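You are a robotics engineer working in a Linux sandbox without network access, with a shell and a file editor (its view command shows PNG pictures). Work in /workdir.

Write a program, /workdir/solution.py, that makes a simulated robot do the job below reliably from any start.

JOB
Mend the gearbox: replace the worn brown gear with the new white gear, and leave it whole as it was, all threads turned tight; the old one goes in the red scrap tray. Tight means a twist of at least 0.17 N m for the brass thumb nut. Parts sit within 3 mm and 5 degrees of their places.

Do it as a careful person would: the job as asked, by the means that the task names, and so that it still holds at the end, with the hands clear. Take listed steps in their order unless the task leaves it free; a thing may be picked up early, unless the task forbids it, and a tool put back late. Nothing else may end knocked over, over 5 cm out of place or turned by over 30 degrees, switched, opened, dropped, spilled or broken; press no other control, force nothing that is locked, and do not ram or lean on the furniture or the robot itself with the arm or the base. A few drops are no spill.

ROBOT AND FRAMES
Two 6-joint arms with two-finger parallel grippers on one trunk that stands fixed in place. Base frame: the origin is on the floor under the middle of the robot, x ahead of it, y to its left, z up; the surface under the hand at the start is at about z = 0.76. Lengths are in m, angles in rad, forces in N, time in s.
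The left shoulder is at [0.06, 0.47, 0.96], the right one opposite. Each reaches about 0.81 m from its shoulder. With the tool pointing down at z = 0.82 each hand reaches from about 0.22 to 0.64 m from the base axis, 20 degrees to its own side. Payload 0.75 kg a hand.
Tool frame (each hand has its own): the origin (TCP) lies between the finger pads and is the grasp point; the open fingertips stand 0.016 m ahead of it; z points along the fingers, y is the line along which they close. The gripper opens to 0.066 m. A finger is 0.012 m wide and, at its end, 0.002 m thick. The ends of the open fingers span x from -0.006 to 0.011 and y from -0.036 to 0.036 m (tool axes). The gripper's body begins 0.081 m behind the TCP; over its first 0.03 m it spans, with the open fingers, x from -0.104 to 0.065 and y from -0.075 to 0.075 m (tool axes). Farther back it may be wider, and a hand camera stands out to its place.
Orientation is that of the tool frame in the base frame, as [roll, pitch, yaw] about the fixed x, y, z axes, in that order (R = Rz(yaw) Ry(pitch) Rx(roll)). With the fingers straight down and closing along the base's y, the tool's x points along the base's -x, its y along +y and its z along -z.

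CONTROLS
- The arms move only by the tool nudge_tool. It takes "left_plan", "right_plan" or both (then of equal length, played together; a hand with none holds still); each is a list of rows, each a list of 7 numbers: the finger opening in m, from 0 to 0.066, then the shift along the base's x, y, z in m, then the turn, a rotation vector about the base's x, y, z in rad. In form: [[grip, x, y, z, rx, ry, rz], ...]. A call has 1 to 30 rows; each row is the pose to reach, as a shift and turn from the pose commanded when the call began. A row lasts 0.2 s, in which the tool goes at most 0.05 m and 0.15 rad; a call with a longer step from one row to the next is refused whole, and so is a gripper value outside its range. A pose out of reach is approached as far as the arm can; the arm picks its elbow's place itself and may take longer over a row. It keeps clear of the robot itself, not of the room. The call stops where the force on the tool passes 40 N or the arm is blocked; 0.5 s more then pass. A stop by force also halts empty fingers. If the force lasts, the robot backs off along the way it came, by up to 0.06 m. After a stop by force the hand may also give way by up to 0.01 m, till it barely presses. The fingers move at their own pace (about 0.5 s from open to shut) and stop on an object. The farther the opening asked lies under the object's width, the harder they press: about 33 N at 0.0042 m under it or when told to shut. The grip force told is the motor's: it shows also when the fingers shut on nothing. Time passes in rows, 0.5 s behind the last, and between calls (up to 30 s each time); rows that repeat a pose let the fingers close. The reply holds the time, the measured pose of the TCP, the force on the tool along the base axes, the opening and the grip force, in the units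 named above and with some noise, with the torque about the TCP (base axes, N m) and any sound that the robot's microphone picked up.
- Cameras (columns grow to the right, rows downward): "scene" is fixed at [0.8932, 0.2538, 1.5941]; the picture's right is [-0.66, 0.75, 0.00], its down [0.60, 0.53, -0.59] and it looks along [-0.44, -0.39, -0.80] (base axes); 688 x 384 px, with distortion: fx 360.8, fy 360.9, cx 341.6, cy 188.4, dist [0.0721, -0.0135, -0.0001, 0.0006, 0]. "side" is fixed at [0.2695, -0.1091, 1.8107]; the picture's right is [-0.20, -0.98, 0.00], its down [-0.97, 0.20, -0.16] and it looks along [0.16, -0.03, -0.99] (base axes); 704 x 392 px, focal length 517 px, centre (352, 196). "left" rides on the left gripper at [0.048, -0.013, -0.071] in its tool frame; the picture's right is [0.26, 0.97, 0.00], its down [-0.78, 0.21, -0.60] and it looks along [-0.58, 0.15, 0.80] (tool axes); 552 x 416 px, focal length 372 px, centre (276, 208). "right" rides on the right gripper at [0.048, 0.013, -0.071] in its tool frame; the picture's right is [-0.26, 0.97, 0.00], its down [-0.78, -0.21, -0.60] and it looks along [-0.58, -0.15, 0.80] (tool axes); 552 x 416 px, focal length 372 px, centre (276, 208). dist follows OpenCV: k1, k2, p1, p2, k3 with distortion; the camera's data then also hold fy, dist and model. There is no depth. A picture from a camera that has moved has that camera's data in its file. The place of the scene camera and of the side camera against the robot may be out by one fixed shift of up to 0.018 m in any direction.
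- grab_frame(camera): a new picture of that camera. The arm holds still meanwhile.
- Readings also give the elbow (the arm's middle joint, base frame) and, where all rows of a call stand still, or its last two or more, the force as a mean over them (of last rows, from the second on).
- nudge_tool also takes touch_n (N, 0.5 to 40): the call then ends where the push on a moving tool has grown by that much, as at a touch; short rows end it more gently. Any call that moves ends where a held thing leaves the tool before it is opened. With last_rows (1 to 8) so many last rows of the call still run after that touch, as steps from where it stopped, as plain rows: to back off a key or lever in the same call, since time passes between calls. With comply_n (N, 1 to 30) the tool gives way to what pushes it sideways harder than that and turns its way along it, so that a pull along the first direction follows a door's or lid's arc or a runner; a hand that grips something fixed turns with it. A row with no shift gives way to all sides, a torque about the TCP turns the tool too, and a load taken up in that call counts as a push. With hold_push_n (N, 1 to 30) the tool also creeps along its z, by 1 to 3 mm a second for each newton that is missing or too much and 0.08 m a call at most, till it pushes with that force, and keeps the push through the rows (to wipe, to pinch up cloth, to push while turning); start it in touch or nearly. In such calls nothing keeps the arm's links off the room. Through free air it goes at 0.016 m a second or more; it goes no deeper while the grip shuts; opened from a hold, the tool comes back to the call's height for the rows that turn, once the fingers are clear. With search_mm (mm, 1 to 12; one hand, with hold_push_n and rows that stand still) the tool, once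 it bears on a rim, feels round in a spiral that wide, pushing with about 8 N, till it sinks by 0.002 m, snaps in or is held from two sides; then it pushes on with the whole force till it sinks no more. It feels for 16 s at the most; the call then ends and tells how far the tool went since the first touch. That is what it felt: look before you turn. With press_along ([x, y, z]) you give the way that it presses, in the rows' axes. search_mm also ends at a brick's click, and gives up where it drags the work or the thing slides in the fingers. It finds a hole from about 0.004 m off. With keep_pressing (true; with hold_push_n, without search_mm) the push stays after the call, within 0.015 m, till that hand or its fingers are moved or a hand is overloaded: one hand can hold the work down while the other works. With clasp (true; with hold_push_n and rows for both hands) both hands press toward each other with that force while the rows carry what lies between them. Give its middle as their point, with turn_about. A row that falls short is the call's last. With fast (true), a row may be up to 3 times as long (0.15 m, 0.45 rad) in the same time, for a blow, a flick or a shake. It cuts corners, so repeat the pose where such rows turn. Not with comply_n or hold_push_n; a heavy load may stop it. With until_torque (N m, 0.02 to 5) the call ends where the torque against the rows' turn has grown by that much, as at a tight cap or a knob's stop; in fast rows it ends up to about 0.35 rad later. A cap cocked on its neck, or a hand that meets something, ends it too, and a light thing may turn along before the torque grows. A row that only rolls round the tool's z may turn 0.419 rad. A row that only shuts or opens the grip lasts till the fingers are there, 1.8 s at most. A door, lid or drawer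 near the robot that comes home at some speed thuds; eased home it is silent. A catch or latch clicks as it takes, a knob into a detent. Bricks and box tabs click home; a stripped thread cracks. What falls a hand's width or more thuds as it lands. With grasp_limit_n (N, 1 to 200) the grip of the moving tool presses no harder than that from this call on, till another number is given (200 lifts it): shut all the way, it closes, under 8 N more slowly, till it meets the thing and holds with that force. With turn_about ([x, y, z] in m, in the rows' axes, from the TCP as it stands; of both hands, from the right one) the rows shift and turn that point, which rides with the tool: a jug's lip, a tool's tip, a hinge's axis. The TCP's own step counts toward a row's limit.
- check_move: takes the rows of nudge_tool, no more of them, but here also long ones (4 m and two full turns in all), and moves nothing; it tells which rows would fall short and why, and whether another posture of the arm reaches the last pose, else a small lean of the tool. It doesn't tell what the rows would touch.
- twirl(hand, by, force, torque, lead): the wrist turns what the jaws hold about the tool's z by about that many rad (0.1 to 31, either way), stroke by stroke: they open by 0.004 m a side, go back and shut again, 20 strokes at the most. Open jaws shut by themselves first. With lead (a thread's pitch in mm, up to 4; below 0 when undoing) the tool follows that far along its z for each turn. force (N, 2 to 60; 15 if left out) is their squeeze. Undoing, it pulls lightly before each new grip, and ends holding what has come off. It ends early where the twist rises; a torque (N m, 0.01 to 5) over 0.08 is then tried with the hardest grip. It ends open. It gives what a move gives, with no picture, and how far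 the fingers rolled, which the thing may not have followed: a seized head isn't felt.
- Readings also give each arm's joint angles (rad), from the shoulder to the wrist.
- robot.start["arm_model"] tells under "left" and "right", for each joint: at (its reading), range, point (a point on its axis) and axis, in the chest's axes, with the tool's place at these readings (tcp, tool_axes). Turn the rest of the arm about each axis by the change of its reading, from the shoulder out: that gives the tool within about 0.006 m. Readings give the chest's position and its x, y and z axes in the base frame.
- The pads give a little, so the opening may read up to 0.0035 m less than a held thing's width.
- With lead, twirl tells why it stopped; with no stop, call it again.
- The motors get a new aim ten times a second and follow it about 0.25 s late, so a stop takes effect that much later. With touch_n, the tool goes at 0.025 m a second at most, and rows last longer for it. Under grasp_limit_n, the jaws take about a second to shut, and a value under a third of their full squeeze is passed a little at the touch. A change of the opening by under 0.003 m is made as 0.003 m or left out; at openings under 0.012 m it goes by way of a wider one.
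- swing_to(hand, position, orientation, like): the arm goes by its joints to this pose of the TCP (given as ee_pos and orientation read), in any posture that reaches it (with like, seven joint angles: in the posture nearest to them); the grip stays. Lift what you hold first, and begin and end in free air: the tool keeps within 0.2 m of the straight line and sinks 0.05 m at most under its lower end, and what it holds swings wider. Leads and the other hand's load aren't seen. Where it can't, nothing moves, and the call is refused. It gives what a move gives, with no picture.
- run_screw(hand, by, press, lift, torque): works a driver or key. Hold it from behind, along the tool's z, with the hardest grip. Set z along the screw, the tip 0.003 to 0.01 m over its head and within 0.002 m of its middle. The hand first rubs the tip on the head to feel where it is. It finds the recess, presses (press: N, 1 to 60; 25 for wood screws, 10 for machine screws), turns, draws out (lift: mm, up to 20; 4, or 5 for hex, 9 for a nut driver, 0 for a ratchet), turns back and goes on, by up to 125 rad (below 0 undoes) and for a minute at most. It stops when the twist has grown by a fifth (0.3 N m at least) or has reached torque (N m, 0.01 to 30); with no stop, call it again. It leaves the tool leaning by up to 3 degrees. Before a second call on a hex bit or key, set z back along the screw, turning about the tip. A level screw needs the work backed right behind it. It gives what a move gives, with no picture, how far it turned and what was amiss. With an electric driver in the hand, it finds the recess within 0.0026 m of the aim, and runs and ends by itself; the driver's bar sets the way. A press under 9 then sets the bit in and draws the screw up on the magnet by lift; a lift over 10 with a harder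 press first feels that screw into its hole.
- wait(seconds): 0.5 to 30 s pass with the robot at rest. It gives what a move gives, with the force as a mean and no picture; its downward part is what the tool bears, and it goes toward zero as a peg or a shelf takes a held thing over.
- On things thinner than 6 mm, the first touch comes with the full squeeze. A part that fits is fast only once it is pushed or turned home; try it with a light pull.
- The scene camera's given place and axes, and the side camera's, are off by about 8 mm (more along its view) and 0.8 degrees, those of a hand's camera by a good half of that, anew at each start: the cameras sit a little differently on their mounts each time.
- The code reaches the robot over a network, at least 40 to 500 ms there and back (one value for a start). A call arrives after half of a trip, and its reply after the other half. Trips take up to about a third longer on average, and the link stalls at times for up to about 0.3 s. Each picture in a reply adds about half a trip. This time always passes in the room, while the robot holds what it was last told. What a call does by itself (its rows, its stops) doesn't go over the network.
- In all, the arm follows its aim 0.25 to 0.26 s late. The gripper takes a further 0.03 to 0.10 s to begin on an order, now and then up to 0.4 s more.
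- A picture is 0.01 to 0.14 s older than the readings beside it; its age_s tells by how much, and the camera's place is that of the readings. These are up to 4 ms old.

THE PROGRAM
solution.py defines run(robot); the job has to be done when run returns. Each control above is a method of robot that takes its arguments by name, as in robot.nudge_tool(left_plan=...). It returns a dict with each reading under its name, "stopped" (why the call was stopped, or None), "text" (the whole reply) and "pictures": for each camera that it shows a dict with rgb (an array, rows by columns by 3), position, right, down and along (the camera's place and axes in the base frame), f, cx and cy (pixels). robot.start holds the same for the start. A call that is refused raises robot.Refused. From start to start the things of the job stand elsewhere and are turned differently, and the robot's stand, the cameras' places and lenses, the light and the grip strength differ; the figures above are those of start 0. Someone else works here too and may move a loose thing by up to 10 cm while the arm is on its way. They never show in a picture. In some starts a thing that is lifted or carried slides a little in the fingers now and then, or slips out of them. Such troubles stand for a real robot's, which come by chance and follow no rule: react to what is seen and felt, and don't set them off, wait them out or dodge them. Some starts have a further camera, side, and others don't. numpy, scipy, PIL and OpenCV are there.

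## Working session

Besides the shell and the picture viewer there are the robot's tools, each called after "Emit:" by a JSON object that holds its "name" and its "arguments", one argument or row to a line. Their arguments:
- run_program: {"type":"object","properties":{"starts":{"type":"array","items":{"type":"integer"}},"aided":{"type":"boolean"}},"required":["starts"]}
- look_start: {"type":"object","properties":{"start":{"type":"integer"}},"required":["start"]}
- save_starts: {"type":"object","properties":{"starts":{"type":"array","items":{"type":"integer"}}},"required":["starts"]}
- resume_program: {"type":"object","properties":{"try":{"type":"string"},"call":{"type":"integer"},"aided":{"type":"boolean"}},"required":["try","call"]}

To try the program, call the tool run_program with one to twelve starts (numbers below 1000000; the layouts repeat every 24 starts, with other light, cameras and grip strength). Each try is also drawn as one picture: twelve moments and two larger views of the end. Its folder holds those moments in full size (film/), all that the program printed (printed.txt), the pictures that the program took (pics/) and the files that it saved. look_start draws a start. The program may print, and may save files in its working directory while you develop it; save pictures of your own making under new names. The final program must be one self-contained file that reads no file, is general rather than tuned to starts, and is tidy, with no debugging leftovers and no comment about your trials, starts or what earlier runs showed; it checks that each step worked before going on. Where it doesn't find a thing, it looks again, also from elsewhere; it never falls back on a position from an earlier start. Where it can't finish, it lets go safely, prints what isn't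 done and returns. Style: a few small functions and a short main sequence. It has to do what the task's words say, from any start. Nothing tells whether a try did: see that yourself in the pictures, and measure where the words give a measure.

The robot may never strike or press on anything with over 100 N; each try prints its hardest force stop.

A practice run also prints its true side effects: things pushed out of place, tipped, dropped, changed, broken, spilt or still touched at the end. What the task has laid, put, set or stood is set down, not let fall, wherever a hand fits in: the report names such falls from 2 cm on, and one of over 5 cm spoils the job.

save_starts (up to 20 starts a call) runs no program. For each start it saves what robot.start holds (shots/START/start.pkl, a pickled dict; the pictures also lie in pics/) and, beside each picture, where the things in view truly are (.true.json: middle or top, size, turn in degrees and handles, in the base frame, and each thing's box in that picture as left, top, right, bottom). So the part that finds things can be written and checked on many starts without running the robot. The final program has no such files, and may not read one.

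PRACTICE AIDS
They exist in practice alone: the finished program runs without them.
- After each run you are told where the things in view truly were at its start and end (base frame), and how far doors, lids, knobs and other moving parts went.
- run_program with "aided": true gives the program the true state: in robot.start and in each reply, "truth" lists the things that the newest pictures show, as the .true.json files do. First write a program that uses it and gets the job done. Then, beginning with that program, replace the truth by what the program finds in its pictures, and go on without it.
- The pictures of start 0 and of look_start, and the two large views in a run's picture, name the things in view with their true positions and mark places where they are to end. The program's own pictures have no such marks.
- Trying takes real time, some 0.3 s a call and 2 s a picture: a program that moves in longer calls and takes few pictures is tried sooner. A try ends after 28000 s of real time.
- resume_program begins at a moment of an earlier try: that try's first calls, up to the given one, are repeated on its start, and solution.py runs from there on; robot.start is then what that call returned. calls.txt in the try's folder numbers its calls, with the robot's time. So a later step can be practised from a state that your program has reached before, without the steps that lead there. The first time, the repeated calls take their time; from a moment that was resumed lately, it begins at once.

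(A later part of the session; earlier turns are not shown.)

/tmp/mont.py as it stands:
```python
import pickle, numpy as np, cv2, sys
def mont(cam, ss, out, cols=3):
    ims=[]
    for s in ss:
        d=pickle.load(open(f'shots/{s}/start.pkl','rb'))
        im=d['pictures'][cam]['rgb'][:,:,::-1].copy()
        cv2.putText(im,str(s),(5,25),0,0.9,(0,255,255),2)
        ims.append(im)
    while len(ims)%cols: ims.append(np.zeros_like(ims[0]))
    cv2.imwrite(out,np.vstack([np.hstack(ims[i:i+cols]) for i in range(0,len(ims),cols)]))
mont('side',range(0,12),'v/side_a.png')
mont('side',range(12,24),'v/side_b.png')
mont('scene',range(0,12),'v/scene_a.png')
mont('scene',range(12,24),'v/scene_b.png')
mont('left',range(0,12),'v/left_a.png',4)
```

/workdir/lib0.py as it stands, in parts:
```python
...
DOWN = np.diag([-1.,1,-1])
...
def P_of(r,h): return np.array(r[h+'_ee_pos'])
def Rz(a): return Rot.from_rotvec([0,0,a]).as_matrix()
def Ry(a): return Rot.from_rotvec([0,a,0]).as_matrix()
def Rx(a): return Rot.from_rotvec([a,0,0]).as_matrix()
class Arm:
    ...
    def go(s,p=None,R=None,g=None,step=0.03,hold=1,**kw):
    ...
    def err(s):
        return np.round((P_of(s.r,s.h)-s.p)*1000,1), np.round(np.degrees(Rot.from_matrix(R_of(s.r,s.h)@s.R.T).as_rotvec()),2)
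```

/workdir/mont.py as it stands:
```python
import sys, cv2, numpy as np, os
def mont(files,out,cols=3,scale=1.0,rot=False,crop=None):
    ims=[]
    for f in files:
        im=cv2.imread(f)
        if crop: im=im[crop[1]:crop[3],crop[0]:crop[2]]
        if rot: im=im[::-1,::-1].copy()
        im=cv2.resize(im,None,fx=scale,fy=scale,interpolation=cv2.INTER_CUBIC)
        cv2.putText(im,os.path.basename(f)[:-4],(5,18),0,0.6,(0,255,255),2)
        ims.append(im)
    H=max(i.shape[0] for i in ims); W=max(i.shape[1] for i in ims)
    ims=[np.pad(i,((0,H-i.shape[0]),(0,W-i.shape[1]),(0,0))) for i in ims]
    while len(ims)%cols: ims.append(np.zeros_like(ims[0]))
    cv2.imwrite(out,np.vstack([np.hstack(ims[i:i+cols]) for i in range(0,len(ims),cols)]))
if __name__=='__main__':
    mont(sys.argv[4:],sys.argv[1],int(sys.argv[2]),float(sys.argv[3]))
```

View /workdir/v/a.png

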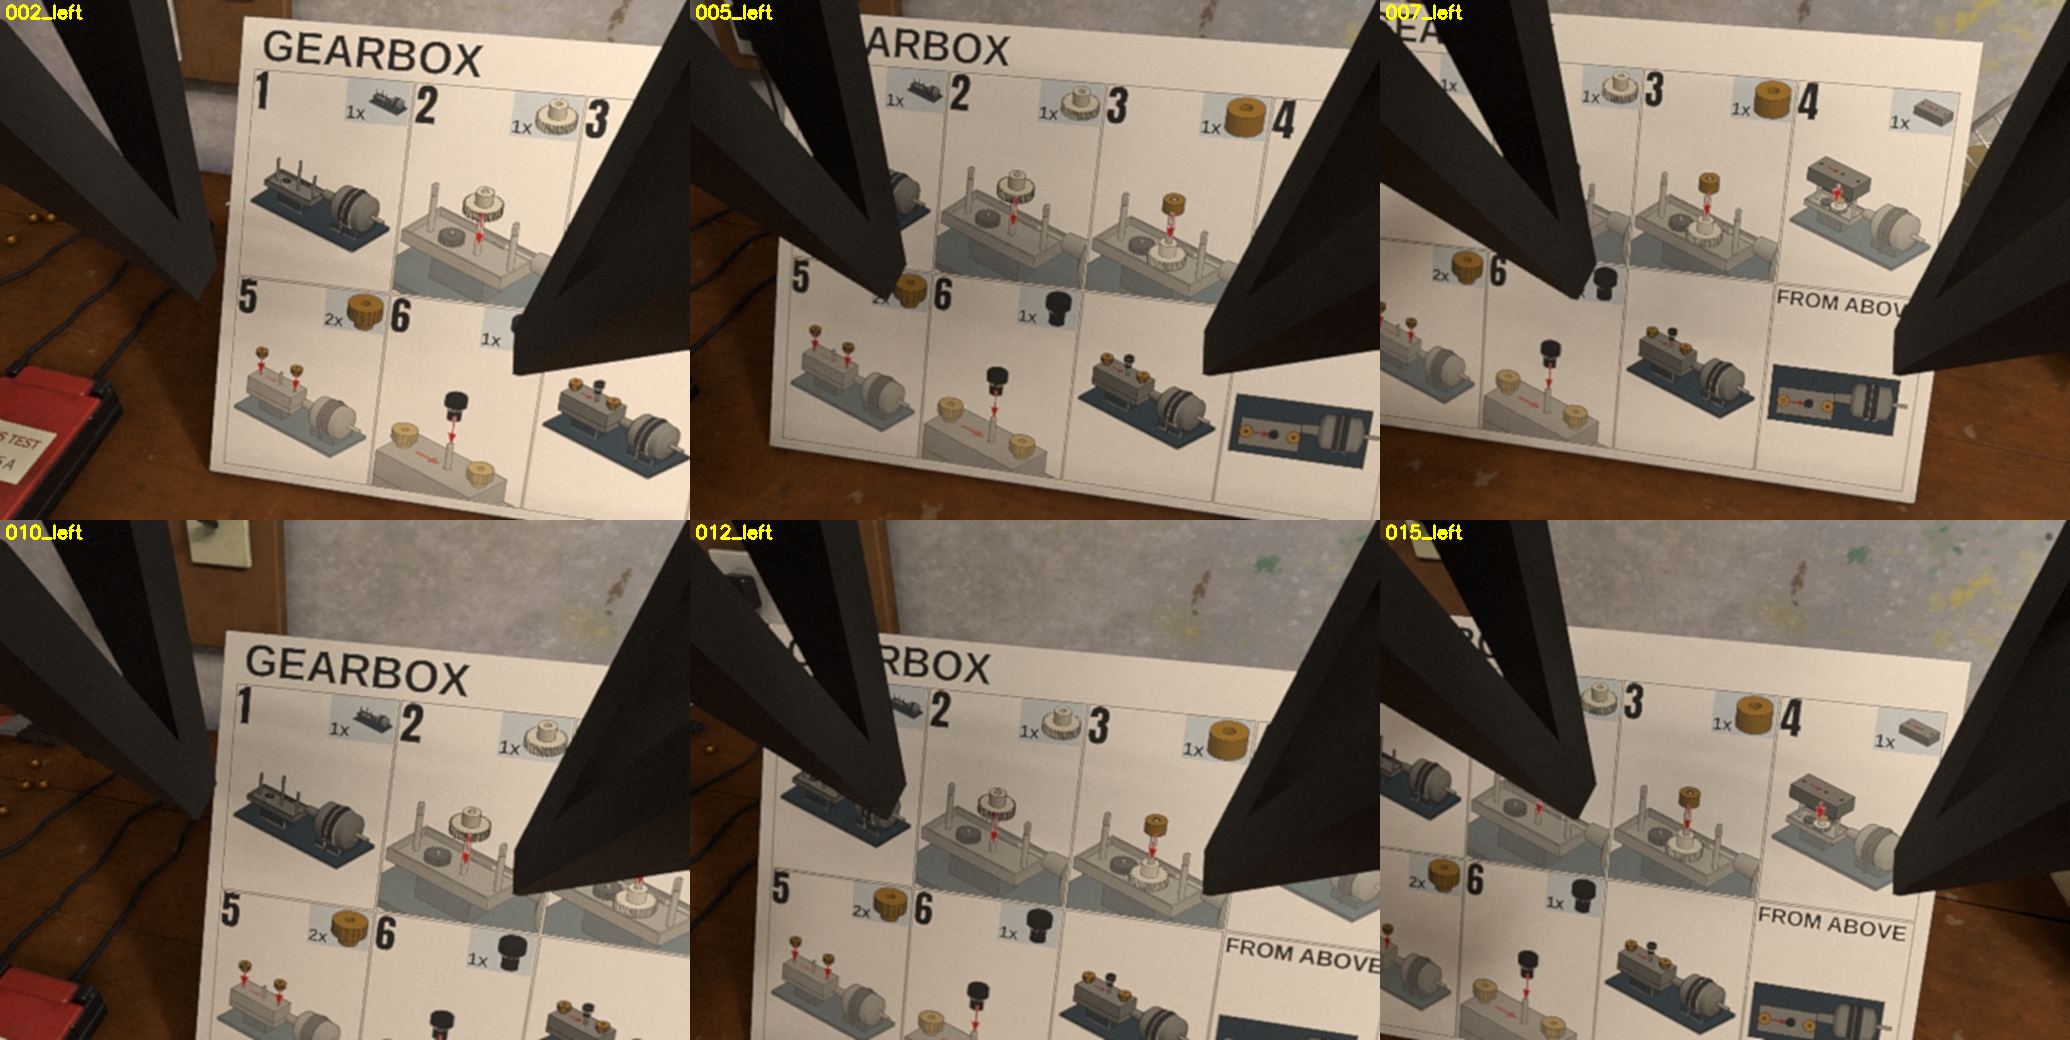

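View /workdir/v/b.png

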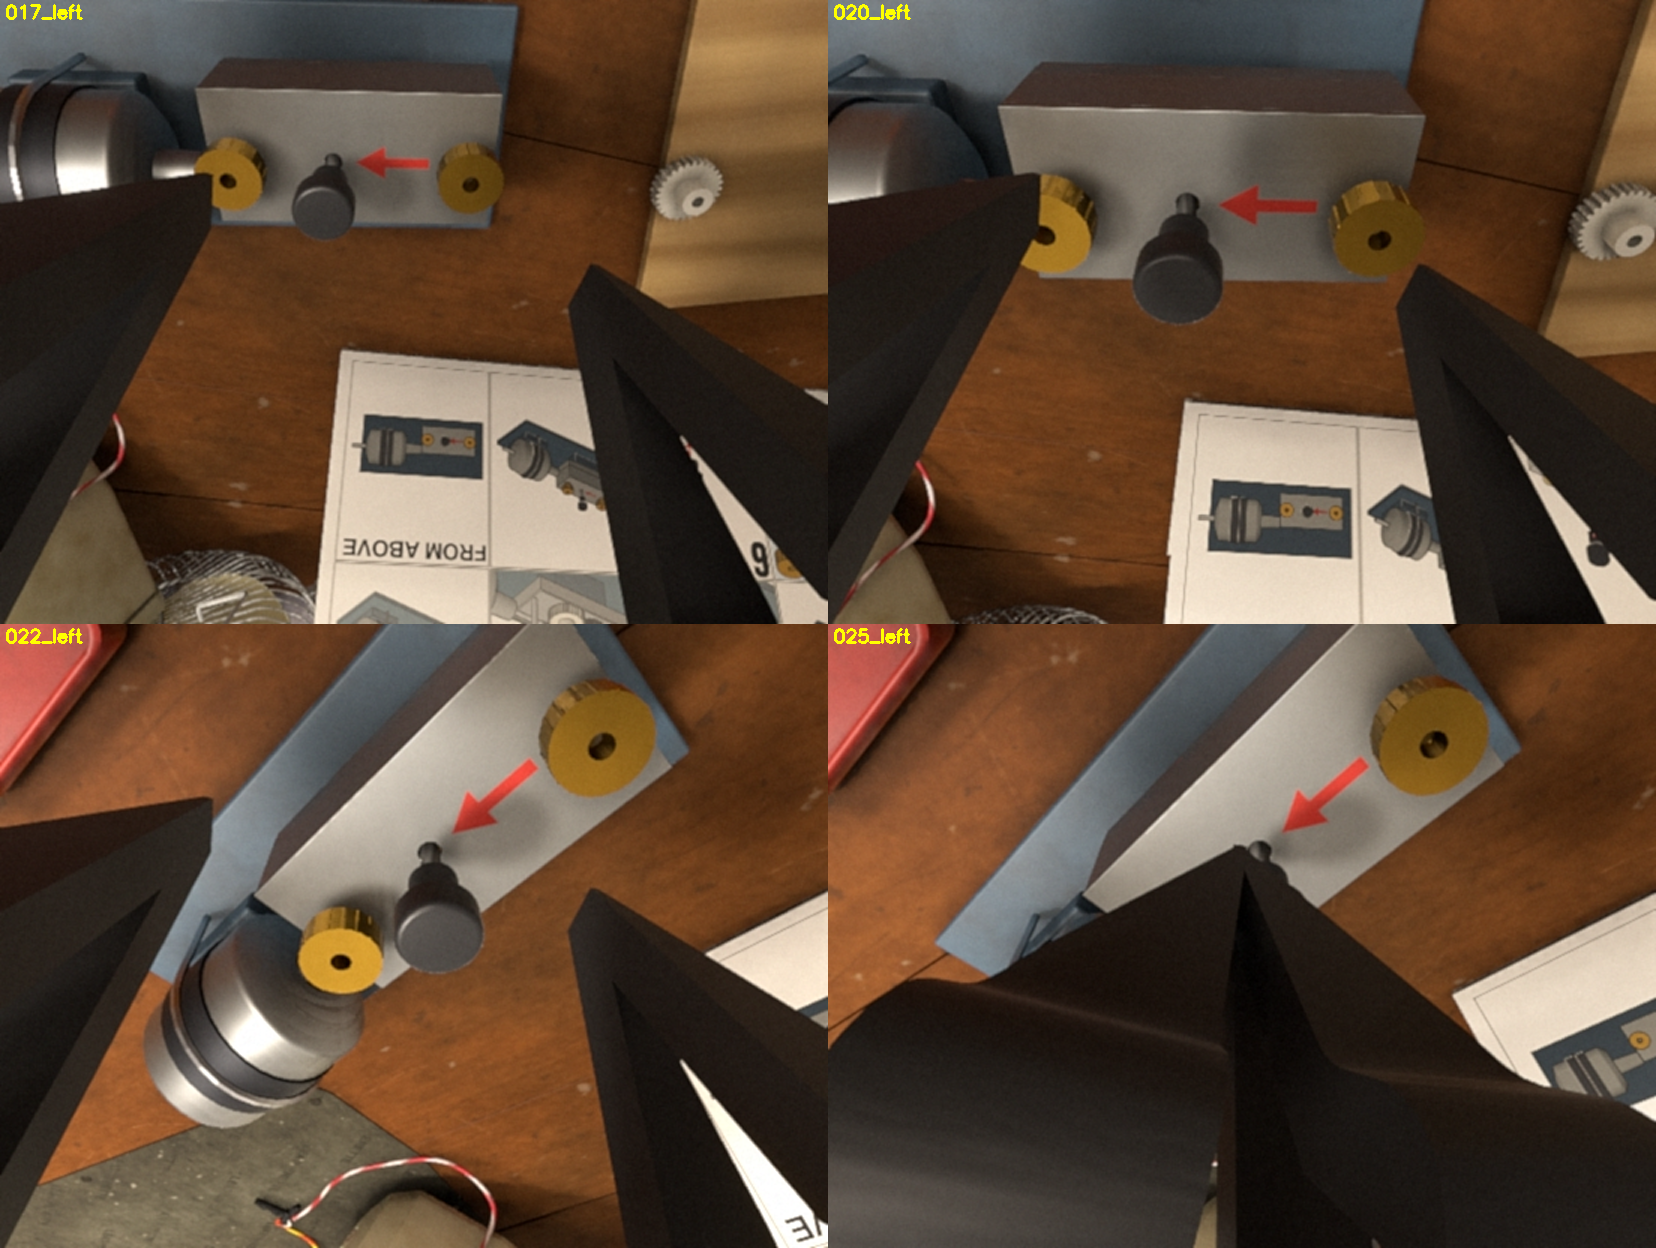

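```bash
cd /workdir; cat > /tmp/summ2.py <<'E'
import pickle, json, glob, os, numpy as np
for s in range(40):
    d=pickle.load(open(f'shots/{s}/start.pkl','rb'))
    th={}
    for f in glob.glob(f'shots/{s}/pics/*.true.json'):
        for t in json.load(open(f))['things']:
            if 'centre' in t: th[(t['name'],tuple(t['centre']))]=t
    am=d['arm_model']
    sh={h:np.array(am[h]['point'][1]) for h in am}
    out=f"{s:2d} {sh['left']} {sh['right']} f={d['pictures']['left']['f']},{d['pictures']['right']['f']} {d['pictures']['left']['rgb'].shape[:2]} "
    for k,t in sorted(th.items()):
        if t['name'] in('brass thumb nut','pull knob','new white gear','red scrap tray'):
            c=np.array(t['centre'])
            out+=f" {t['name'].split()[-1]} L{np.linalg.norm((c-sh['left'])[:2]):.3f} R{np.linalg.norm((c-sh['right'])[:2]):.3f} |"
            if t['name']=='new white gear': out+=f"t{t['tilt']} z{c[2]}|"
    print(out)
E
python3 /tmp/summ2.py
```

```text
 0 [0.06 0.47 0.  ] [ 0.06 -0.47  0.  ] f=371.5,371.5 (416, 552)  nut L0.706 R0.595 | nut L0.788 R0.553 | gear L0.607 R0.626 |t26 z0.777| knob L0.754 R0.569 | tray L0.798 R0.368 |
 1 [0.06 0.47 0.  ] [ 0.06 -0.47  0.  ] f=371.5,371.5 (416, 552)  nut L0.519 R0.724 | nut L0.594 R0.661 | gear L0.455 R0.855 |t0 z0.779| knob L0.562 R0.686 | tray L0.571 R0.507 |
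 2 [0.06 0.47 0.  ] [ 0.06 -0.47  0.  ] f=371.5,371.5 (416, 552)  nut L0.782 R0.501 | nut L0.719 R0.571 | gear L0.437 R0.704 |t0 z0.779| knob L0.756 R0.529 | tray L0.741 R0.361 |
 3 [0.06 0.47 0.  ] [ 0.06 -0.47  0.  ] f=371.5,371.5 (416, 552)  nut L0.636 R0.617 | nut L0.714 R0.559 | gear L0.447 R0.752 |t0 z0.779| knob L0.681 R0.581 | tray L0.623 R0.455 |
 4 [0.06 0.47 0.  ] [ 0.06 -0.47  0.  ] f=371.5,371.5 (416, 552)  nut L0.481 R0.778 | nut L0.542 R0.704 | gear L0.259 R0.874 |t0 z0.779| knob L0.515 R0.734 | tray L0.531 R0.550 |
 5 [0.06 0.47 0.  ] [ 0.06 -0.47  0.  ] f=371.5,371.5 (416, 552)  nut L0.717 R0.548 | nut L0.656 R0.621 | gear L0.530 R0.629 |t20 z0.776| knob L0.691 R0.577 | tray L0.733 R0.354 |
 6 [0.06 0.47 0.  ] [ 0.06 -0.47  0.  ] f=371.5,371.5 (416, 552)  nut L0.599 R0.624 | nut L0.679 R0.567 | gear L0.474 R0.762 |t0 z0.779| knob L0.646 R0.589 | tray L0.659 R0.417 |
 7 [0.06 0.47 0.  ] [ 0.06 -0.47  0.  ] f=371.5,371.5 (416, 552)  nut L0.567 R0.713 | nut L0.516 R0.791 | gear L0.331 R0.957 |t0 z0.779| knob L0.545 R0.744 | tray L0.445 R0.623 |
 8 [0.06 0.47 0.  ] [ 0.06 -0.47  0.  ] f=371.5,371.5 (416, 552)  nut L0.706 R0.566 | nut L0.786 R0.516 | gear L0.550 R0.634 |t0 z0.779| knob L0.753 R0.536 | tray L0.811 R0.325 |
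 9 [0.06 0.47 0.  ] [ 0.06 -0.47  0.  ] f=371.5,371.5 (416, 552)  nut L0.634 R0.607 | nut L0.712 R0.548 | gear L0.442 R0.624 |t0 z0.779| knob L0.680 R0.571 | tray L0.745 R0.342 |
10 [0.06 0.47 0.  ] [ 0.06 -0.47  0.  ] f=371.5,371.5 (416, 552)  nut L0.689 R0.551 | nut L0.770 R0.499 | gear L0.478 R0.651 |t0 z0.779| knob L0.736 R0.519 | tray L0.756 R0.357 |
11 [0.06 0.47 0.  ] [ 0.06 -0.47  0.  ] f=371.5,371.5 (416, 552)  nut L0.655 R0.598 | nut L0.731 R0.539 | gear L0.408 R0.678 |t0 z0.779| knob L0.699 R0.562 | tray L0.723 R0.390 |
12 [0.06 0.47 0.  ] [ 0.06 -0.47  0.  ] f=371.5,371.5 (416, 552)  nut L0.705 R0.530 | nut L0.784 R0.475 | gear L0.512 R0.660 |t0 z0.779| knob L0.751 R0.497 | tray L0.789 R0.337 |
13 [0.06 0.47 0.  ] [ 0.06 -0.47  0.  ] f=371.5,371.5 (416, 552)  nut L0.726 R0.552 | nut L0.654 R0.615 | gear L0.427 R0.703 |t0 z0.779| knob L0.695 R0.577 | tray L0.735 R0.371 |
14 [0.06 0.47 0.  ] [ 0.06 -0.47  0.  ] f=371.5,371.5 (416, 552)  nut L0.803 R0.515 | nut L0.728 R0.569 | gear L0.519 R0.674 |t0 z0.779| knob L0.772 R0.536 | tray L0.756 R0.381 |
15 [0.06 0.47 0.  ] [ 0.06 -0.47  0.  ] f=371.5,371.5 (416, 552)  nut L0.808 R0.547 | nut L0.747 R0.613 | gear L0.464 R0.634 |t0 z0.779| knob L0.782 R0.574 | tray L0.794 R0.387 |
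16 [0.06 0.47 0.  ] [ 0.06 -0.47  0.  ] f=371.5,371.5 (416, 552)  nut L0.680 R0.594 | nut L0.756 R0.538 | gear L0.529 R0.696 |t0 z0.779| knob L0.724 R0.560 | tray L0.702 R0.378 |
17 [0.06 0.47 0.  ] [ 0.06 -0.47  0.  ] f=371.5,371.5 (416, 552)  nut L0.776 R0.506 | nut L0.708 R0.572 | gear L0.492 R0.565 |t0 z0.779| knob L0.748 R0.532 | tray L0.811 R0.301 |
18 [0.06 0.47 0.  ] [ 0.06 -0.47  0.  ] f=371.5,371.5 (416, 552)  nut L0.684 R0.623 | nut L0.758 R0.567 | gear L0.489 R0.691 |t0 z0.779| knob L0.727 R0.588 | tray L0.731 R0.418 |
19 [0.06 0.47 0.  ] [ 0.06 -0.47  0.  ] f=371.5,371.5 (416, 552)  nut L0.560 R0.728 | nut L0.507 R0.804 | gear L0.327 R0.888 |t0 z0.779| knob L0.537 R0.759 | tray L0.549 R0.542 |
20 [0.06 0.47 0.  ] [ 0.06 -0.47  0.  ] f=371.5,371.5 (416, 552)  nut L0.711 R0.545 | nut L0.647 R0.618 | gear L0.547 R0.724 |t0 z0.779| knob L0.684 R0.575 | tray L0.713 R0.377 |
21 [0.06 0.47 0.  ] [ 0.06 -0.47  0.  ] f=371.5,371.5 (416, 552)  nut L0.628 R0.611 | nut L0.706 R0.554 | gear L0.373 R0.763 |t0 z0.779| knob L0.673 R0.577 | tray L0.655 R0.428 |
22 [0.06 0.47 0.  ] [ 0.06 -0.47  0.  ] f=371.5,371.5 (416, 552)  nut L0.520 R0.712 | nut L0.592 R0.644 | gear L0.259 R0.853 |t0 z0.779| knob L0.561 R0.671 | tray L0.522 R0.538 |
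23 [0.06 0.47 0.  ] [ 0.06 -0.47  0.  ] f=371.5,371.5 (416, 552)  nut L0.711 R0.547 | nut L0.648 R0.620 | gear L0.364 R0.702 |t21 z0.776| knob L0.685 R0.576 | tray L0.665 R0.417 |
24 [0.06 0.47 0.  ] [ 0.06 -0.47  0.  ] f=371.5,371.5 (416, 552)  nut L0.706 R0.595 | nut L0.788 R0.553 | gear L0.607 R0.626 |t26 z0.777| knob L0.754 R0.569 | tray L0.799 R0.367 |
25 [0.06 0.47 0.  ] [ 0.06 -0.47  0.  ] f=371.5,371.5 (416, 552)  nut L0.519 R0.724 | nut L0.594 R0.661 | gear L0.455 R0.854 |t0 z0.779| knob L0.562 R0.686 | tray L0.571 R0.507 |
26 [0.06 0.47 0.  ] [ 0.06 -0.47  0.  ] f=371.5,371.5 (416, 552)  nut L0.782 R0.501 | nut L0.719 R0.571 | gear L0.437 R0.704 |t0 z0.779| knob L0.756 R0.529 | tray L0.741 R0.361 |
27 [0.06 0.47 0.  ] [ 0.06 -0.47  0.  ] f=371.5,371.5 (416, 552)  nut L0.636 R0.617 | nut L0.714 R0.559 | gear L0.447 R0.752 |t0 z0.779| knob L0.681 R0.581 | tray L0.623 R0.455 |
28 [0.06 0.47 0.  ] [ 0.06 -0.47  0.  ] f=371.5,371.5 (416, 552)  nut L0.481 R0.778 | nut L0.542 R0.704 | gear L0.259 R0.874 |t0 z0.779| knob L0.515 R0.734 | tray L0.531 R0.550 |
29 [0.06 0.47 0.  ] [ 0.06 -0.47  0.  ] f=371.5,371.5 (416, 552)  nut L0.718 R0.547 | nut L0.656 R0.621 | gear L0.530 R0.629 |t20 z0.776| knob L0.691 R0.577 | tray L0.733 R0.354 |
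30 [0.06 0.47 0.  ] [ 0.06 -0.47  0.  ] f=371.5,371.5 (416, 552)  nut L0.599 R0.624 | nut L0.679 R0.567 | gear L0.474 R0.762 |t0 z0.779| knob L0.646 R0.589 | tray L0.659 R0.417 |
31 [0.06 0.47 0.  ] [ 0.06 -0.47  0.  ] f=371.5,371.5 (416, 552)  nut L0.567 R0.713 | nut L0.516 R0.791 | gear L0.331 R0.957 |t0 z0.779| knob L0.545 R0.744 | tray L0.445 R0.623 |
32 [0.06 0.47 0.  ] [ 0.06 -0.47  0.  ] f=371.5,371.5 (416, 552)  nut L0.706 R0.566 | nut L0.786 R0.516 | gear L0.550 R0.634 |t0 z0.779| knob L0.753 R0.536 | tray L0.811 R0.325 |
33 [0.06 0.47 0.  ] [ 0.06 -0.47  0.  ] f=371.5,371.5 (416, 552)  nut L0.634 R0.607 | nut L0.712 R0.548 | gear L0.442 R0.624 |t0 z0.779| knob L0.680 R0.571 | tray L0.745 R0.342 |
34 [0.06 0.47 0.  ] [ 0.06 -0.47  0.  ] f=371.5,371.5 (416, 552)  nut L0.689 R0.551 | nut L0.770 R0.499 | gear L0.478 R0.651 |t0 z0.779| knob L0.736 R0.519 | tray L0.756 R0.357 |
35 [0.06 0.47 0.  ] [ 0.06 -0.47  0.  ] f=371.5,371.5 (416, 552)  nut L0.655 R0.598 | nut L0.731 R0.539 | gear L0.408 R0.678 |t0 z0.779| knob L0.699 R0.562 | tray L0.723 R0.390 |
36 [0.06 0.47 0.  ] [ 0.06 -0.47  0.  ] f=371.5,371.5 (416, 552)  nut L0.705 R0.530 | nut L0.784 R0.475 | gear L0.512 R0.660 |t0 z0.779| knob L0.751 R0.497 | tray L0.789 R0.337 |
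37 [0.06 0.47 0.  ] [ 0.06 -0.47  0.  ] f=371.5,371.5 (416, 552)  nut L0.726 R0.552 | nut L0.654 R0.615 | gear L0.427 R0.703 |t0 z0.779| knob L0.695 R0.577 | tray L0.735 R0.371 |
38 [0.06 0.47 0.  ] [ 0.06 -0.47  0.  ] f=371.5,371.5 (416, 552)  nut L0.803 R0.515 | nut L0.728 R0.569 | gear L0.519 R0.674 |t0 z0.779| knob L0.772 R0.536 | tray L0.756 R0.381 |
39 [0.06 0.47 0.  ] [ 0.06 -0.47  0.  ] f=371.5,371.5 (416, 552)  nut L0.808 R0.547 | nut L0.747 R0.613 | gear L0.464 R0.634 |t0 z0.779| knob L0.782 R0.574 | tray L0.794 R0.387 |
```

```bash
cd /workdir; python3 -c "
from mont import *
d='runs/003_start1/pics/'
mont([d+f'{k:03d}_left.png' for k in (22,)],'v/a.png',1,3.0)
mont([d+f'{k:03d}_left.png' for k in (5,)],'v/b.png',1,5.0,False,(190,170,400,400))
"; cat runs/003_start1/pics/022_left.json
```

```text
{"position": [0.395, 0.1162, 0.999], "right": [0.516, 0.8566, -0.009], "down": [0.6959, -0.4131, 0.5874], "along": [0.4994, -0.3094, -0.8092], "f": 371.5, "cx": 276.0, "cy": 208.0, "age_s": 0.049}
```

View /workdir/v/a.png

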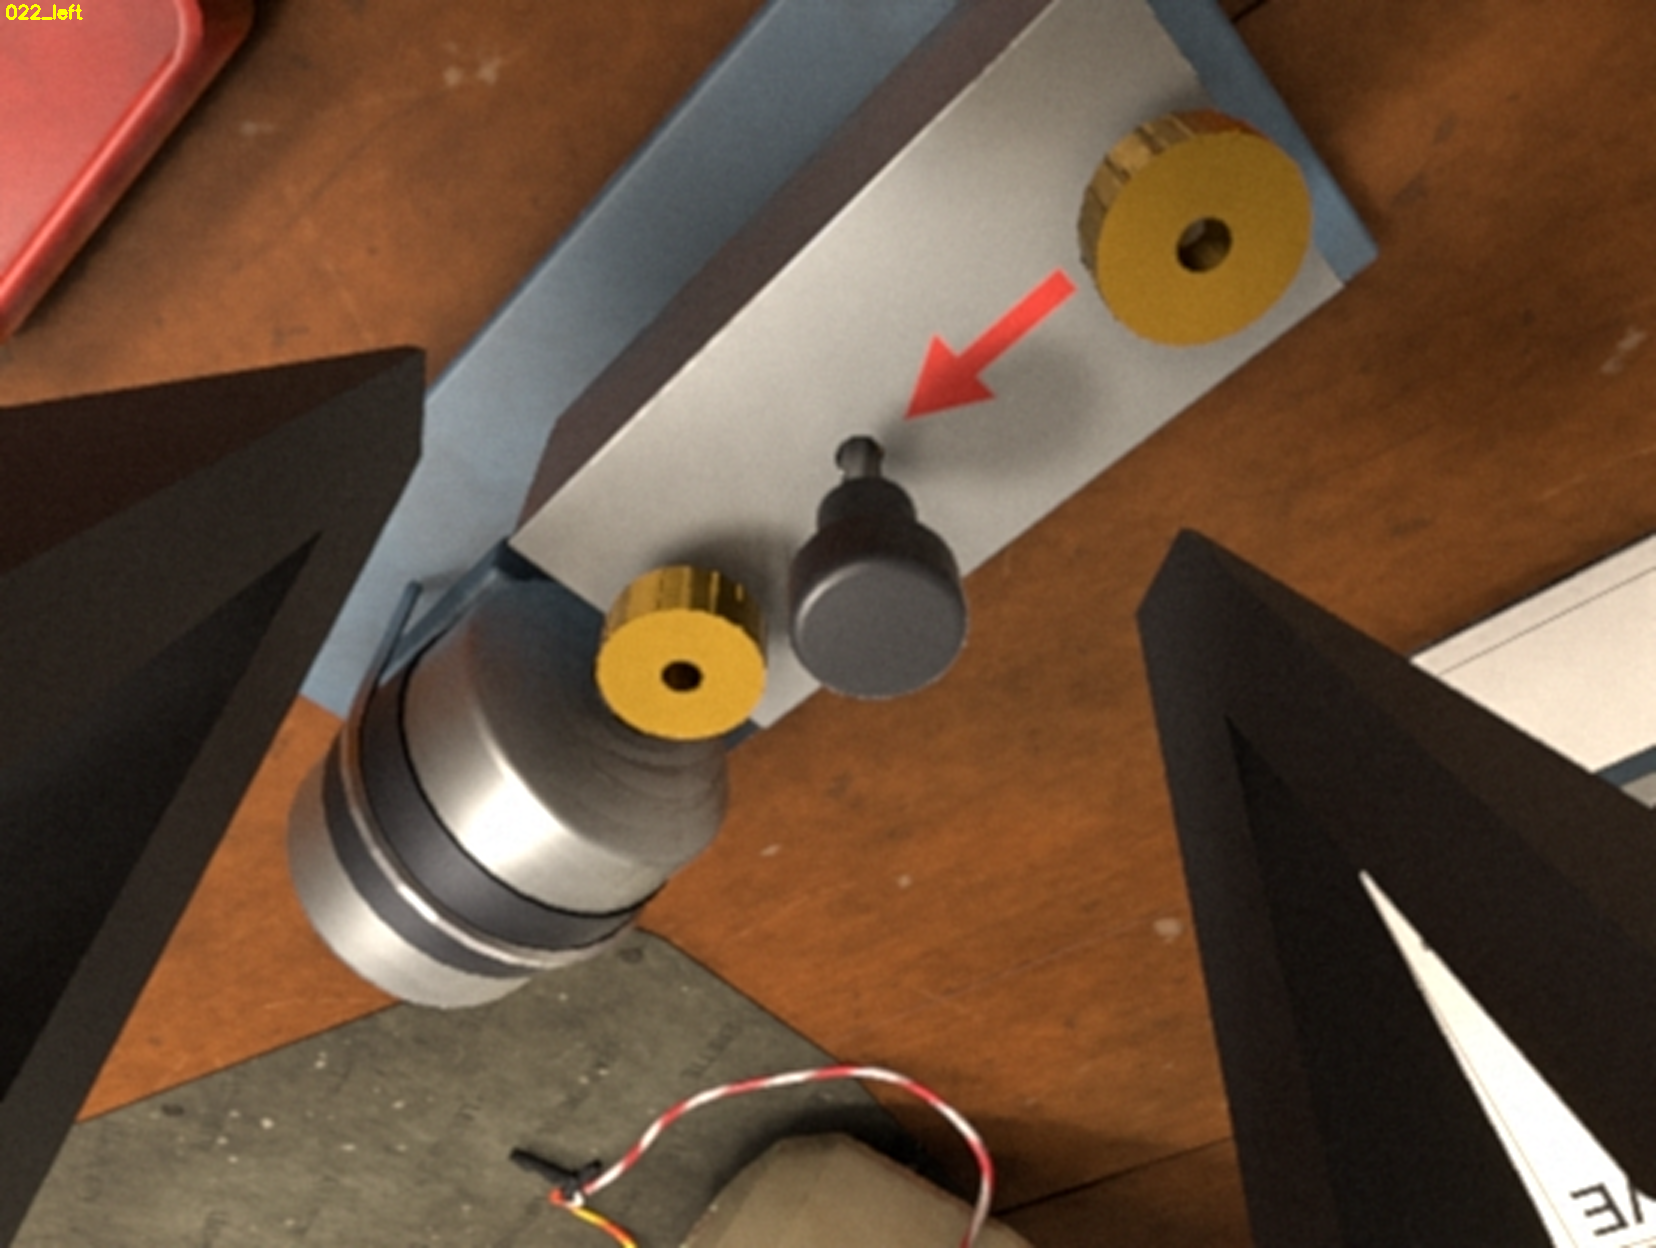

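```bash
cd /workdir; cat >> lib0.py <<'E'
LOG=[]
def snap(robot,A,tag=''):
    r=robot.grab_frame(camera=A.h)
    LOG.append(dict(tag=tag,h=A.h,pic=r['pictures'][A.h],r={k:v for k,v in A.r.items() if k!='pictures'},cmd=(A.p.copy(),A.R.copy(),A.g),truth=r.get('truth')))
    pickle.dump(LOG,open('log.pkl','wb'))
    return r
def thing(r,name):
    return [t for t in r['truth'] if t['name']==name]
E
cat lib0.py > solution.py; cat >> solution.py <<'E'
def run(robot):
    cov=thing(robot.start,'gearbox cover')[0]
    c=np.array(cov['centre']); 
    h='left' if c[1]>0.03 else 'right'; sg=1 if h=='left' else -1
    O=Arm(robot,'right' if h=='left' else 'left')
    O.go([0.3,-sg*0.42,1.1])
    A=Arm(robot,h)
    p0=np.array([c[0]-0.02,c[1],0.94])
    A.go(p0+[0,0,0.1],DOWN); snap(robot,A,'high')
    A.go(p0,DOWN)
    for g in (0.066,0.05,0.035,0.022,0.012,0.0,0.066):
        A.go(g=g,hold=3); snap(robot,A,'g'); print(g,A.r[h+'_gripper_width'],A.r[h+'_finger_force'],A.err())
    for a in (0.5,1.0,1.5,1.0,0.5,0,-0.5,-1.0,-1.5,-1.0,-0.5,0):
        A.go(p0,Rz(a)@DOWN); snap(robot,A,'roll'); print(a,A.err(),A.r[h+'_force'],A.r[h+'_torque'])
    for d in ([0.02,0,0],[-0.03,0,0],[0,0.03*sg,0],[0,-0.02*sg,0],[0,0,0.04],[0,0,-0.015]):
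        A.go(p0+d,DOWN); snap(robot,A,'shift'); print(d,A.err(),A.r[h+'_force'],A.r[h+'_torque'])
    for R in (Ry(0.25),Ry(-0.25),Rx(0.25),Rx(-0.25)):
        A.go(p0-[0.02,-0.02*sg,0],R@DOWN); snap(robot,A,'lean'); print(A.err(),A.r[h+'_force'],A.r[h+'_torque'])
    A.go(p0,DOWN)
    for ax in range(3):
        print('axis',ax)
        for k,s in enumerate([1]*6+[-1]*12+[1]*6):
            d=np.zeros(3); d[ax]=s*0.001
            A.go(A.p+d)
            print(np.round((A.p-p0)*1000,1),np.round((P_of(A.r,h)-p0)*1000,1),A.err()[1],A.r[h+'_force'],A.r[h+'_joint angles'])
            if k%6==5: snap(robot,A,'step')
E
```

```text
(no output)
```

Emit:
{"name": "run_program", "arguments": {
  "starts": [1,2],
  "aided": true
}}

```text
start 1: the program ran to its end; ended at 204 s after 147 calls; force stops 0; side effects: none; picture: runs/004_start1/film.png
truly, at the start (base frame, m): motor on its service plate middle [0.493, 0.029, 0.818], turned -79.0 degrees; new white gear middle [0.473, 0.279, 0.779], turned 102.0 degrees; gearbox cover middle [0.466, 0.09, 0.831], turned -79.0 degrees; brass thumb nut middle [0.457, 0.135, 0.855], turned -79.0 degrees; brass thumb nut middle [0.475, 0.045, 0.855], turned -79.0 degrees; pull knob middle [0.467, 0.082, 0.877], turned -79.0 degrees; red scrap tray top [0.323, -0.037, 0.764], turned -82.0 degrees; red scrap tray middle [0.323, -0.037, 0.774], turned -82.0 degrees; service board middle [0.412, 0.361, 0.768], turned -71.0 degrees; leaflet middle [0.723, 0.323, 0.893], turned -85.0 degrees
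truly, at the end (base frame, m): motor on its service plate middle [0.493, 0.029, 0.818], turned -79.0 degrees; new white gear middle [0.473, 0.279, 0.779], turned 102.0 degrees; gearbox cover middle [0.466, 0.09, 0.831], turned -79.0 degrees; brass thumb nut middle [0.457, 0.135, 0.855], turned -79.0 degrees; brass thumb nut middle [0.475, 0.045, 0.855], turned -79.0 degrees; pull knob middle [0.467, 0.082, 0.877], turned -79.0 degrees; red scrap tray top [0.323, -0.037, 0.764], turned -82.0 degrees; red scrap tray middle [0.323, -0.037, 0.774], turned -82.0 degrees; service board middle [0.412, 0.361, 0.768], turned -71.0 degrees; leaflet middle [0.723, 0.323, 0.893], turned -85.0 degrees; upper loop-side guard clip middle [0.783, 0.027, 1.06], turned to 80.0 degrees (shut 0.0, open 80.0); red motor lead middle [0.755, -0.097, 0.832]; fan head middle [0.82, -0.104, 0.861], turned to 0.1 degrees (shut 0.0, open 35.0); taped splice middle [0.714, -0.207, 0.765], turned -90.0 degrees
truly, parts that move: upper loop-side guard clip turns from 0 (shut) to 80 (open) degrees: 80 at the start, 80 to 80 on the way, 80 at the end; fan head turns from 0 (shut) to 35 (open) degrees: 0.1 at the start, 0.1 to 0.1 on the way, 0.1 at the end; lower loop-side guard clip turns from 0 (shut) to 80 (open) degrees: 80 at the start, 80 to 80 on the way, 80 at the end
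1 ] [-1.7, 2.2, -3.3] [0.78, 0.703, 0.0, 0.934, -0.002, 1.524, 0.778]
[0. 0. 4.] [-5.3  4.  -9.2] [ 0.89  0.69 -0.1 ] [-0.8, 1.0, -3.9] [0.78, 0.703, 0.0, 0.934, -0.002, 1.524, 0.778]
[0. 0. 5.] [-5.7  4.2 -8.8] [ 0.89  0.69 -0.1 ] [-2.0, 2.3, -4.3] [0.78, 0.703, 0.0, 0.932, -0.002, 1.527, 0.778]
[0. 0. 6.] [-5.7  4.3 -8.4] [ 0.89  0.69 -0.1 ] [-1.2, 0.5, -3.3] [0.78, 0.703, 0.0, 0.93, -0.002, 1.529, 0.778]
[0. 0. 5.] [-5.7  4.3 -7.6] [ 0.89  0.69 -0.1 ] [1.6, -3.2, -2.7] [0.78, 0.702, 0.0, 0.93, -0.002, 1.529, 0.778]
[0. 0. 4.] [-5.1  3.7 -7.5] [ 0.72  0.52 -0.09] [2.6, -3.3, -1.5] [0.78, 0.702, 0.0, 0.93, -0.002, 1.525, 0.778]
[0. 0. 3.] [-4.4  3.5 -7.4] [ 0.61  0.4  -0.09] [8.5, -8.5, 0.7] [0.78, 0.702, 0.0, 0.93, -0.002, 1.522, 0.778]
[0. 0. 2.] [-4.2  3.  -8.1] [ 0.49  0.29 -0.09] [9.2, -9.8, 1.7] [0.78, 0.702, 0.0, 0.932, -0.002, 1.518, 0.778]
[0. 0. 1.] [-4.1  2.9 -8.2] [ 0.49  0.29 -0.09] [8.6, -8.4, 1.0] [0.78, 0.702, 0.0, 0.934, -0.002, 1.517, 0.778]
[0. 0. 0.] [-3.9  2.8 -8.5] [ 0.44  0.17 -0.09] [9.1, -8.4, 2.6] [0.78, 0.702, 0.0, 0.935, -0.002, 1.513, 0.778]
[ 0.  0. -1.] [-3.9  2.9 -8.5] [ 0.44  0.17 -0.09] [7.4, -7.3, 1.7] [0.78, 0.7, 0.0, 0.935, -0.002, 1.513, 0.778]
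[ 0.  0. -2.] [-3.8  3.  -8.8] [ 0.32  0.06 -0.09] [7.3, -8.7, 3.0] [0.778, 0.7, 0.0, 0.937, -0.002, 1.51, 0.777]
[ 0.  0. -3.] [-3.4  2.9 -9.6] [ 0.32 -0.   -0.09] [7.3, -6.9, 1.5] [0.778, 0.7, 0.0, 0.941, -0.002, 1.506, 0.777]
[ 0.  0. -4.] [-3.3  2.8 -9.7] [ 0.21 -0.   -0.09] [6.1, -6.8, 2.6] [0.778, 0.7, 0.0, 0.941, -0.002, 1.504, 0.777]
[ 0.  0. -5.] [ -3.8   3.3 -12. ] [ 0.32  0.06 -0.09] [1.3, -2.4, 0.2] [0.778, 0.7, 0.0, 0.949, -0.002, 1.499, 0.777]
[ 0.  0. -6.] [ -3.6   3.2 -12.8] [ 0.32  0.06 -0.09] [6.9, -7.0, 1.9] [0.778, 0.7, 0.0, 0.953, -0.002, 1.496, 0.777]
[ 0.  0. -5.] [ -3.8   3.4 -12.9] [ 0.32  0.06 -0.09] [3.7, -3.7, -0.4] [0.778, 0.7, 0.0, 0.953, -0.002, 1.496, 0.777]
[ 0.  0. -4.] [ -4.4   4.  -13. ] [ 0.38  0.23 -0.09] [3.3, -3.1, -1.6] [0.778, 0.7, 0.0, 0.953, -0.002, 1.497, 0.777]
[ 0.  0. -3.] [ -4.9   4.3 -12.8] [ 0.61  0.4  -0.09] [-3.5, 3.9, -3.6] [0.778, 0.698, 0.0, 0.953, -0.002, 1.503, 0.777]
[ 0.  0. -2.] [ -4.8   4.2 -12.5] [ 0.61  0.4  -0.09] [-1.9, 2.6, -3.8] [0.778, 0.698, 0.0, 0.953, -0.002, 1.503, 0.777]
[ 0.  0. -1.] [ -4.9   4.5 -11.5] [ 0.72  0.4  -0.09] [-3.8, 3.1, -2.6] [0.778, 0.698, 0.0, 0.949, -0.002, 1.508, 0.777]
[0. 0. 0.] [ -5.1   4.8 -11.2] [ 0.72  0.52 -0.09] [-5.4, 4.3, -3.1] [0.778, 0.698, 0.0, 0.949, -0.002, 1.51, 0.777]

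start 2: the program ran to its end; ended at 140 s after 147 calls; force stops 0; side effects: none; picture: runs/004_start2/film.png
truly, at the start (base frame, m): motor on its service plate middle [0.488, -0.214, 0.818], turned -102.0 degrees; new white gear middle [0.37, 0.162, 0.779], turned 35.0 degrees; gearbox cover middle [0.487, -0.147, 0.831], turned -102.0 degrees; brass thumb nut middle [0.496, -0.102, 0.855], turned -102.0 degrees; brass thumb nut middle [0.477, -0.192, 0.855], turned -102.0 degrees; pull knob middle [0.485, -0.155, 0.877], turned -102.0 degrees; red scrap tray top [0.323, -0.223, 0.764], turned -98.0 degrees; red scrap tray middle [0.323, -0.223, 0.774], turned -98.0 degrees; service board middle [0.408, 0.227, 0.768], turned -84.0 degrees
truly, at the end (base frame, m): motor on its service plate middle [0.488, -0.214, 0.818], turned -102.0 degrees; new white gear middle [0.37, 0.162, 0.779], turned 35.0 degrees; gearbox cover middle [0.487, -0.147, 0.831], turned -102.0 degrees; brass thumb nut middle [0.496, -0.102, 0.855], turned -102.0 degrees; brass thumb nut middle [0.477, -0.192, 0.855], turned -102.0 degrees; pull knob middle [0.485, -0.155, 0.877], turned -102.0 degrees; red scrap tray top [0.323, -0.223, 0.764], turned -98.0 degrees; red scrap tray middle [0.323, -0.223, 0.774], turned -98.0 degrees; red motor lead middle [0.755, -0.297, 0.832]; leaflet middle [0.717, 0.079, 0.893], turned -94.0 degrees; upper loop-side guard clip middle [0.783, -0.174, 1.06], turned to 80.0 degrees (shut 0.0, open 80.0); fan head middle [0.819, -0.304, 0.861], turned to 0.1 degrees (shut 0.0, open 35.0); taped splice middle [0.714, -0.407, 0.765], turned -90.0 degrees; service board middle [0.408, 0.227, 0.768], turned -84.0 degrees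; test block lid middle [0.573, 0.45, 0.79], turned to -0.0 degrees (shut 0.0, open 100.0); quick-connect test block middle [0.58, 0.45, 0.781], turned -90.0 degrees
truly, parts that move: test block lid turns from 0 (shut) to 100 (open) degrees: -0 at the start, -0 to -0 on the way, -0 at the end; upper loop-side guard clip turns from 0 (shut) to 80 (open) degrees: 80 at the start, 80 to 80 on the way, 80 at the end; fan head turns from 0 (shut) to 35 (open) degrees: 0.1 at the start, 0.1 to 0.1 on the way, 0.1 at the end; fan rotor turns from 0 (shut) to 360 (open) degrees: -0.1 at the start, -0.1 to -0.1 on the way, -0.1 at the end
2 -0.2 ] [-1.3, -2.2, -2.4] [0.672, 0.616, 0.0, 1.084, -0.01, 1.463, 0.675]
[0. 0. 4.] [-2.5 -4.3 -7.2] [-1.29  0.63 -0.2 ] [-6.4, -5.4, -3.2] [0.672, 0.616, 0.0, 1.082, -0.01, 1.468, 0.675]
[0. 0. 5.] [-2.4 -4.2 -6.3] [-1.29  0.63 -0.2 ] [-6.1, -5.9, -3.8] [0.672, 0.616, 0.0, 1.079, -0.01, 1.47, 0.675]
[0. 0. 6.] [-2.3 -4.1 -4.4] [-1.29  0.63 -0.2 ] [-6.4, -5.3, -3.4] [0.672, 0.616, 0.0, 1.073, -0.01, 1.477, 0.675]
[0. 0. 5.] [-2.  -3.8 -4.2] [-1.18  0.52 -0.2 ] [1.1, -1.2, -1.6] [0.672, 0.616, 0.0, 1.072, -0.01, 1.475, 0.675]
[0. 0. 4.] [-1.7 -3.4 -4.2] [-1.18  0.4  -0.2 ] [0.0, -0.7, -1.7] [0.672, 0.616, 0.0, 1.072, -0.01, 1.473, 0.675]
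[0. 0. 3.] [-1.  -2.8 -4. ] [-1.01  0.17 -0.2 ] [5.3, 3.9, 1.5] [0.672, 0.616, 0.0, 1.073, -0.01, 1.468, 0.675]
[0. 0. 2.] [-1.  -2.6 -4. ] [-1.01  0.17 -0.2 ] [1.8, -0.4, 0.7] [0.672, 0.616, 0.0, 1.073, -0.01, 1.468, 0.677]
[0. 0. 1.] [-0.7 -2.4 -4.9] [-0.84  0.   -0.21] [2.6, 2.8, 1.8] [0.672, 0.616, 0.0, 1.075, -0.01, 1.461, 0.677]
[0. 0. 0.] [-0.8 -2.4 -5. ] [-0.84  0.   -0.21] [3.0, 2.8, 1.9] [0.672, 0.616, 0.0, 1.075, -0.01, 1.461, 0.677]
[ 0.  0. -1.] [-0.5 -2.1 -5.2] [-0.72 -0.11 -0.21] [5.7, 3.4, 1.9] [0.672, 0.614, 0.0, 1.075, -0.01, 1.457, 0.677]
[ 0.  0. -2.] [-0.7 -2.1 -6.7] [-0.84  0.   -0.21] [3.0, 2.2, 1.8] [0.672, 0.614, 0.0, 1.082, -0.01, 1.454, 0.677]
[ 0.  0. -3.] [-0.3 -1.8 -7. ] [-0.72 -0.11 -0.21] [4.8, 3.8, 3.1] [0.674, 0.614, 0.0, 1.082, -0.01, 1.45, 0.677]
[ 0.  0. -4.] [-0.5 -1.8 -7.2] [-0.72 -0.11 -0.21] [4.4, 3.7, 3.4] [0.674, 0.614, 0.0, 1.084, -0.01, 1.45, 0.677]
[ 0.  0. -5.] [-0.7 -1.7 -8.6] [-0.72 -0.23 -0.21] [4.7, 4.1, 3.2] [0.674, 0.614, 0.0, 1.087, -0.01, 1.445, 0.677]
[ 0.  0. -6.] [ -0.9  -2.  -10.1] [-0.72 -0.23 -0.21] [5.7, 3.9, 3.2] [0.674, 0.614, 0.0, 1.093, -0.01, 1.44, 0.677]
[ 0.  0. -5.] [ -1.4  -2.2 -10.2] [-0.78  0.   -0.21] [-1.6, -1.4, -0.7] [0.674, 0.614, 0.0, 1.093, -0.01, 1.443, 0.677]
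[ 0.  0. -4.] [ -1.5  -2.3 -10.2] [-0.78  0.   -0.21] [2.1, 1.2, 0.5] [0.674, 0.614, 0.0, 1.093, -0.01, 1.443, 0.677]
[ 0.  0. -3.] [ -1.6  -2.3 -10.2] [-0.89  0.   -0.21] [1.3, 2.0, 1.1] [0.674, 0.614, 0.0, 1.093, -0.01, 1.443, 0.677]
[ 0.  0. -2.] [ -2.6  -3.4 -10.1] [-1.12  0.4  -0.2 ] [-4.0, -4.1, -2.3] [0.674, 0.616, 0.0, 1.093, -0.01, 1.45, 0.677]
[ 0.  0. -1.] [ -3.   -3.7 -10. ] [-1.18  0.52 -0.2 ] [-5.6, -4.7, -2.7] [0.674, 0.616, 0.0, 1.093, -0.01, 1.454, 0.677]
[0. 0. 0.] [-2.9 -3.5 -9.8] [-1.18  0.4  -0.2 ] [-4.6, -4.2, -3.4] [0.674, 0.616, 0.0, 1.091, -0.01, 1.454, 0.677]
```

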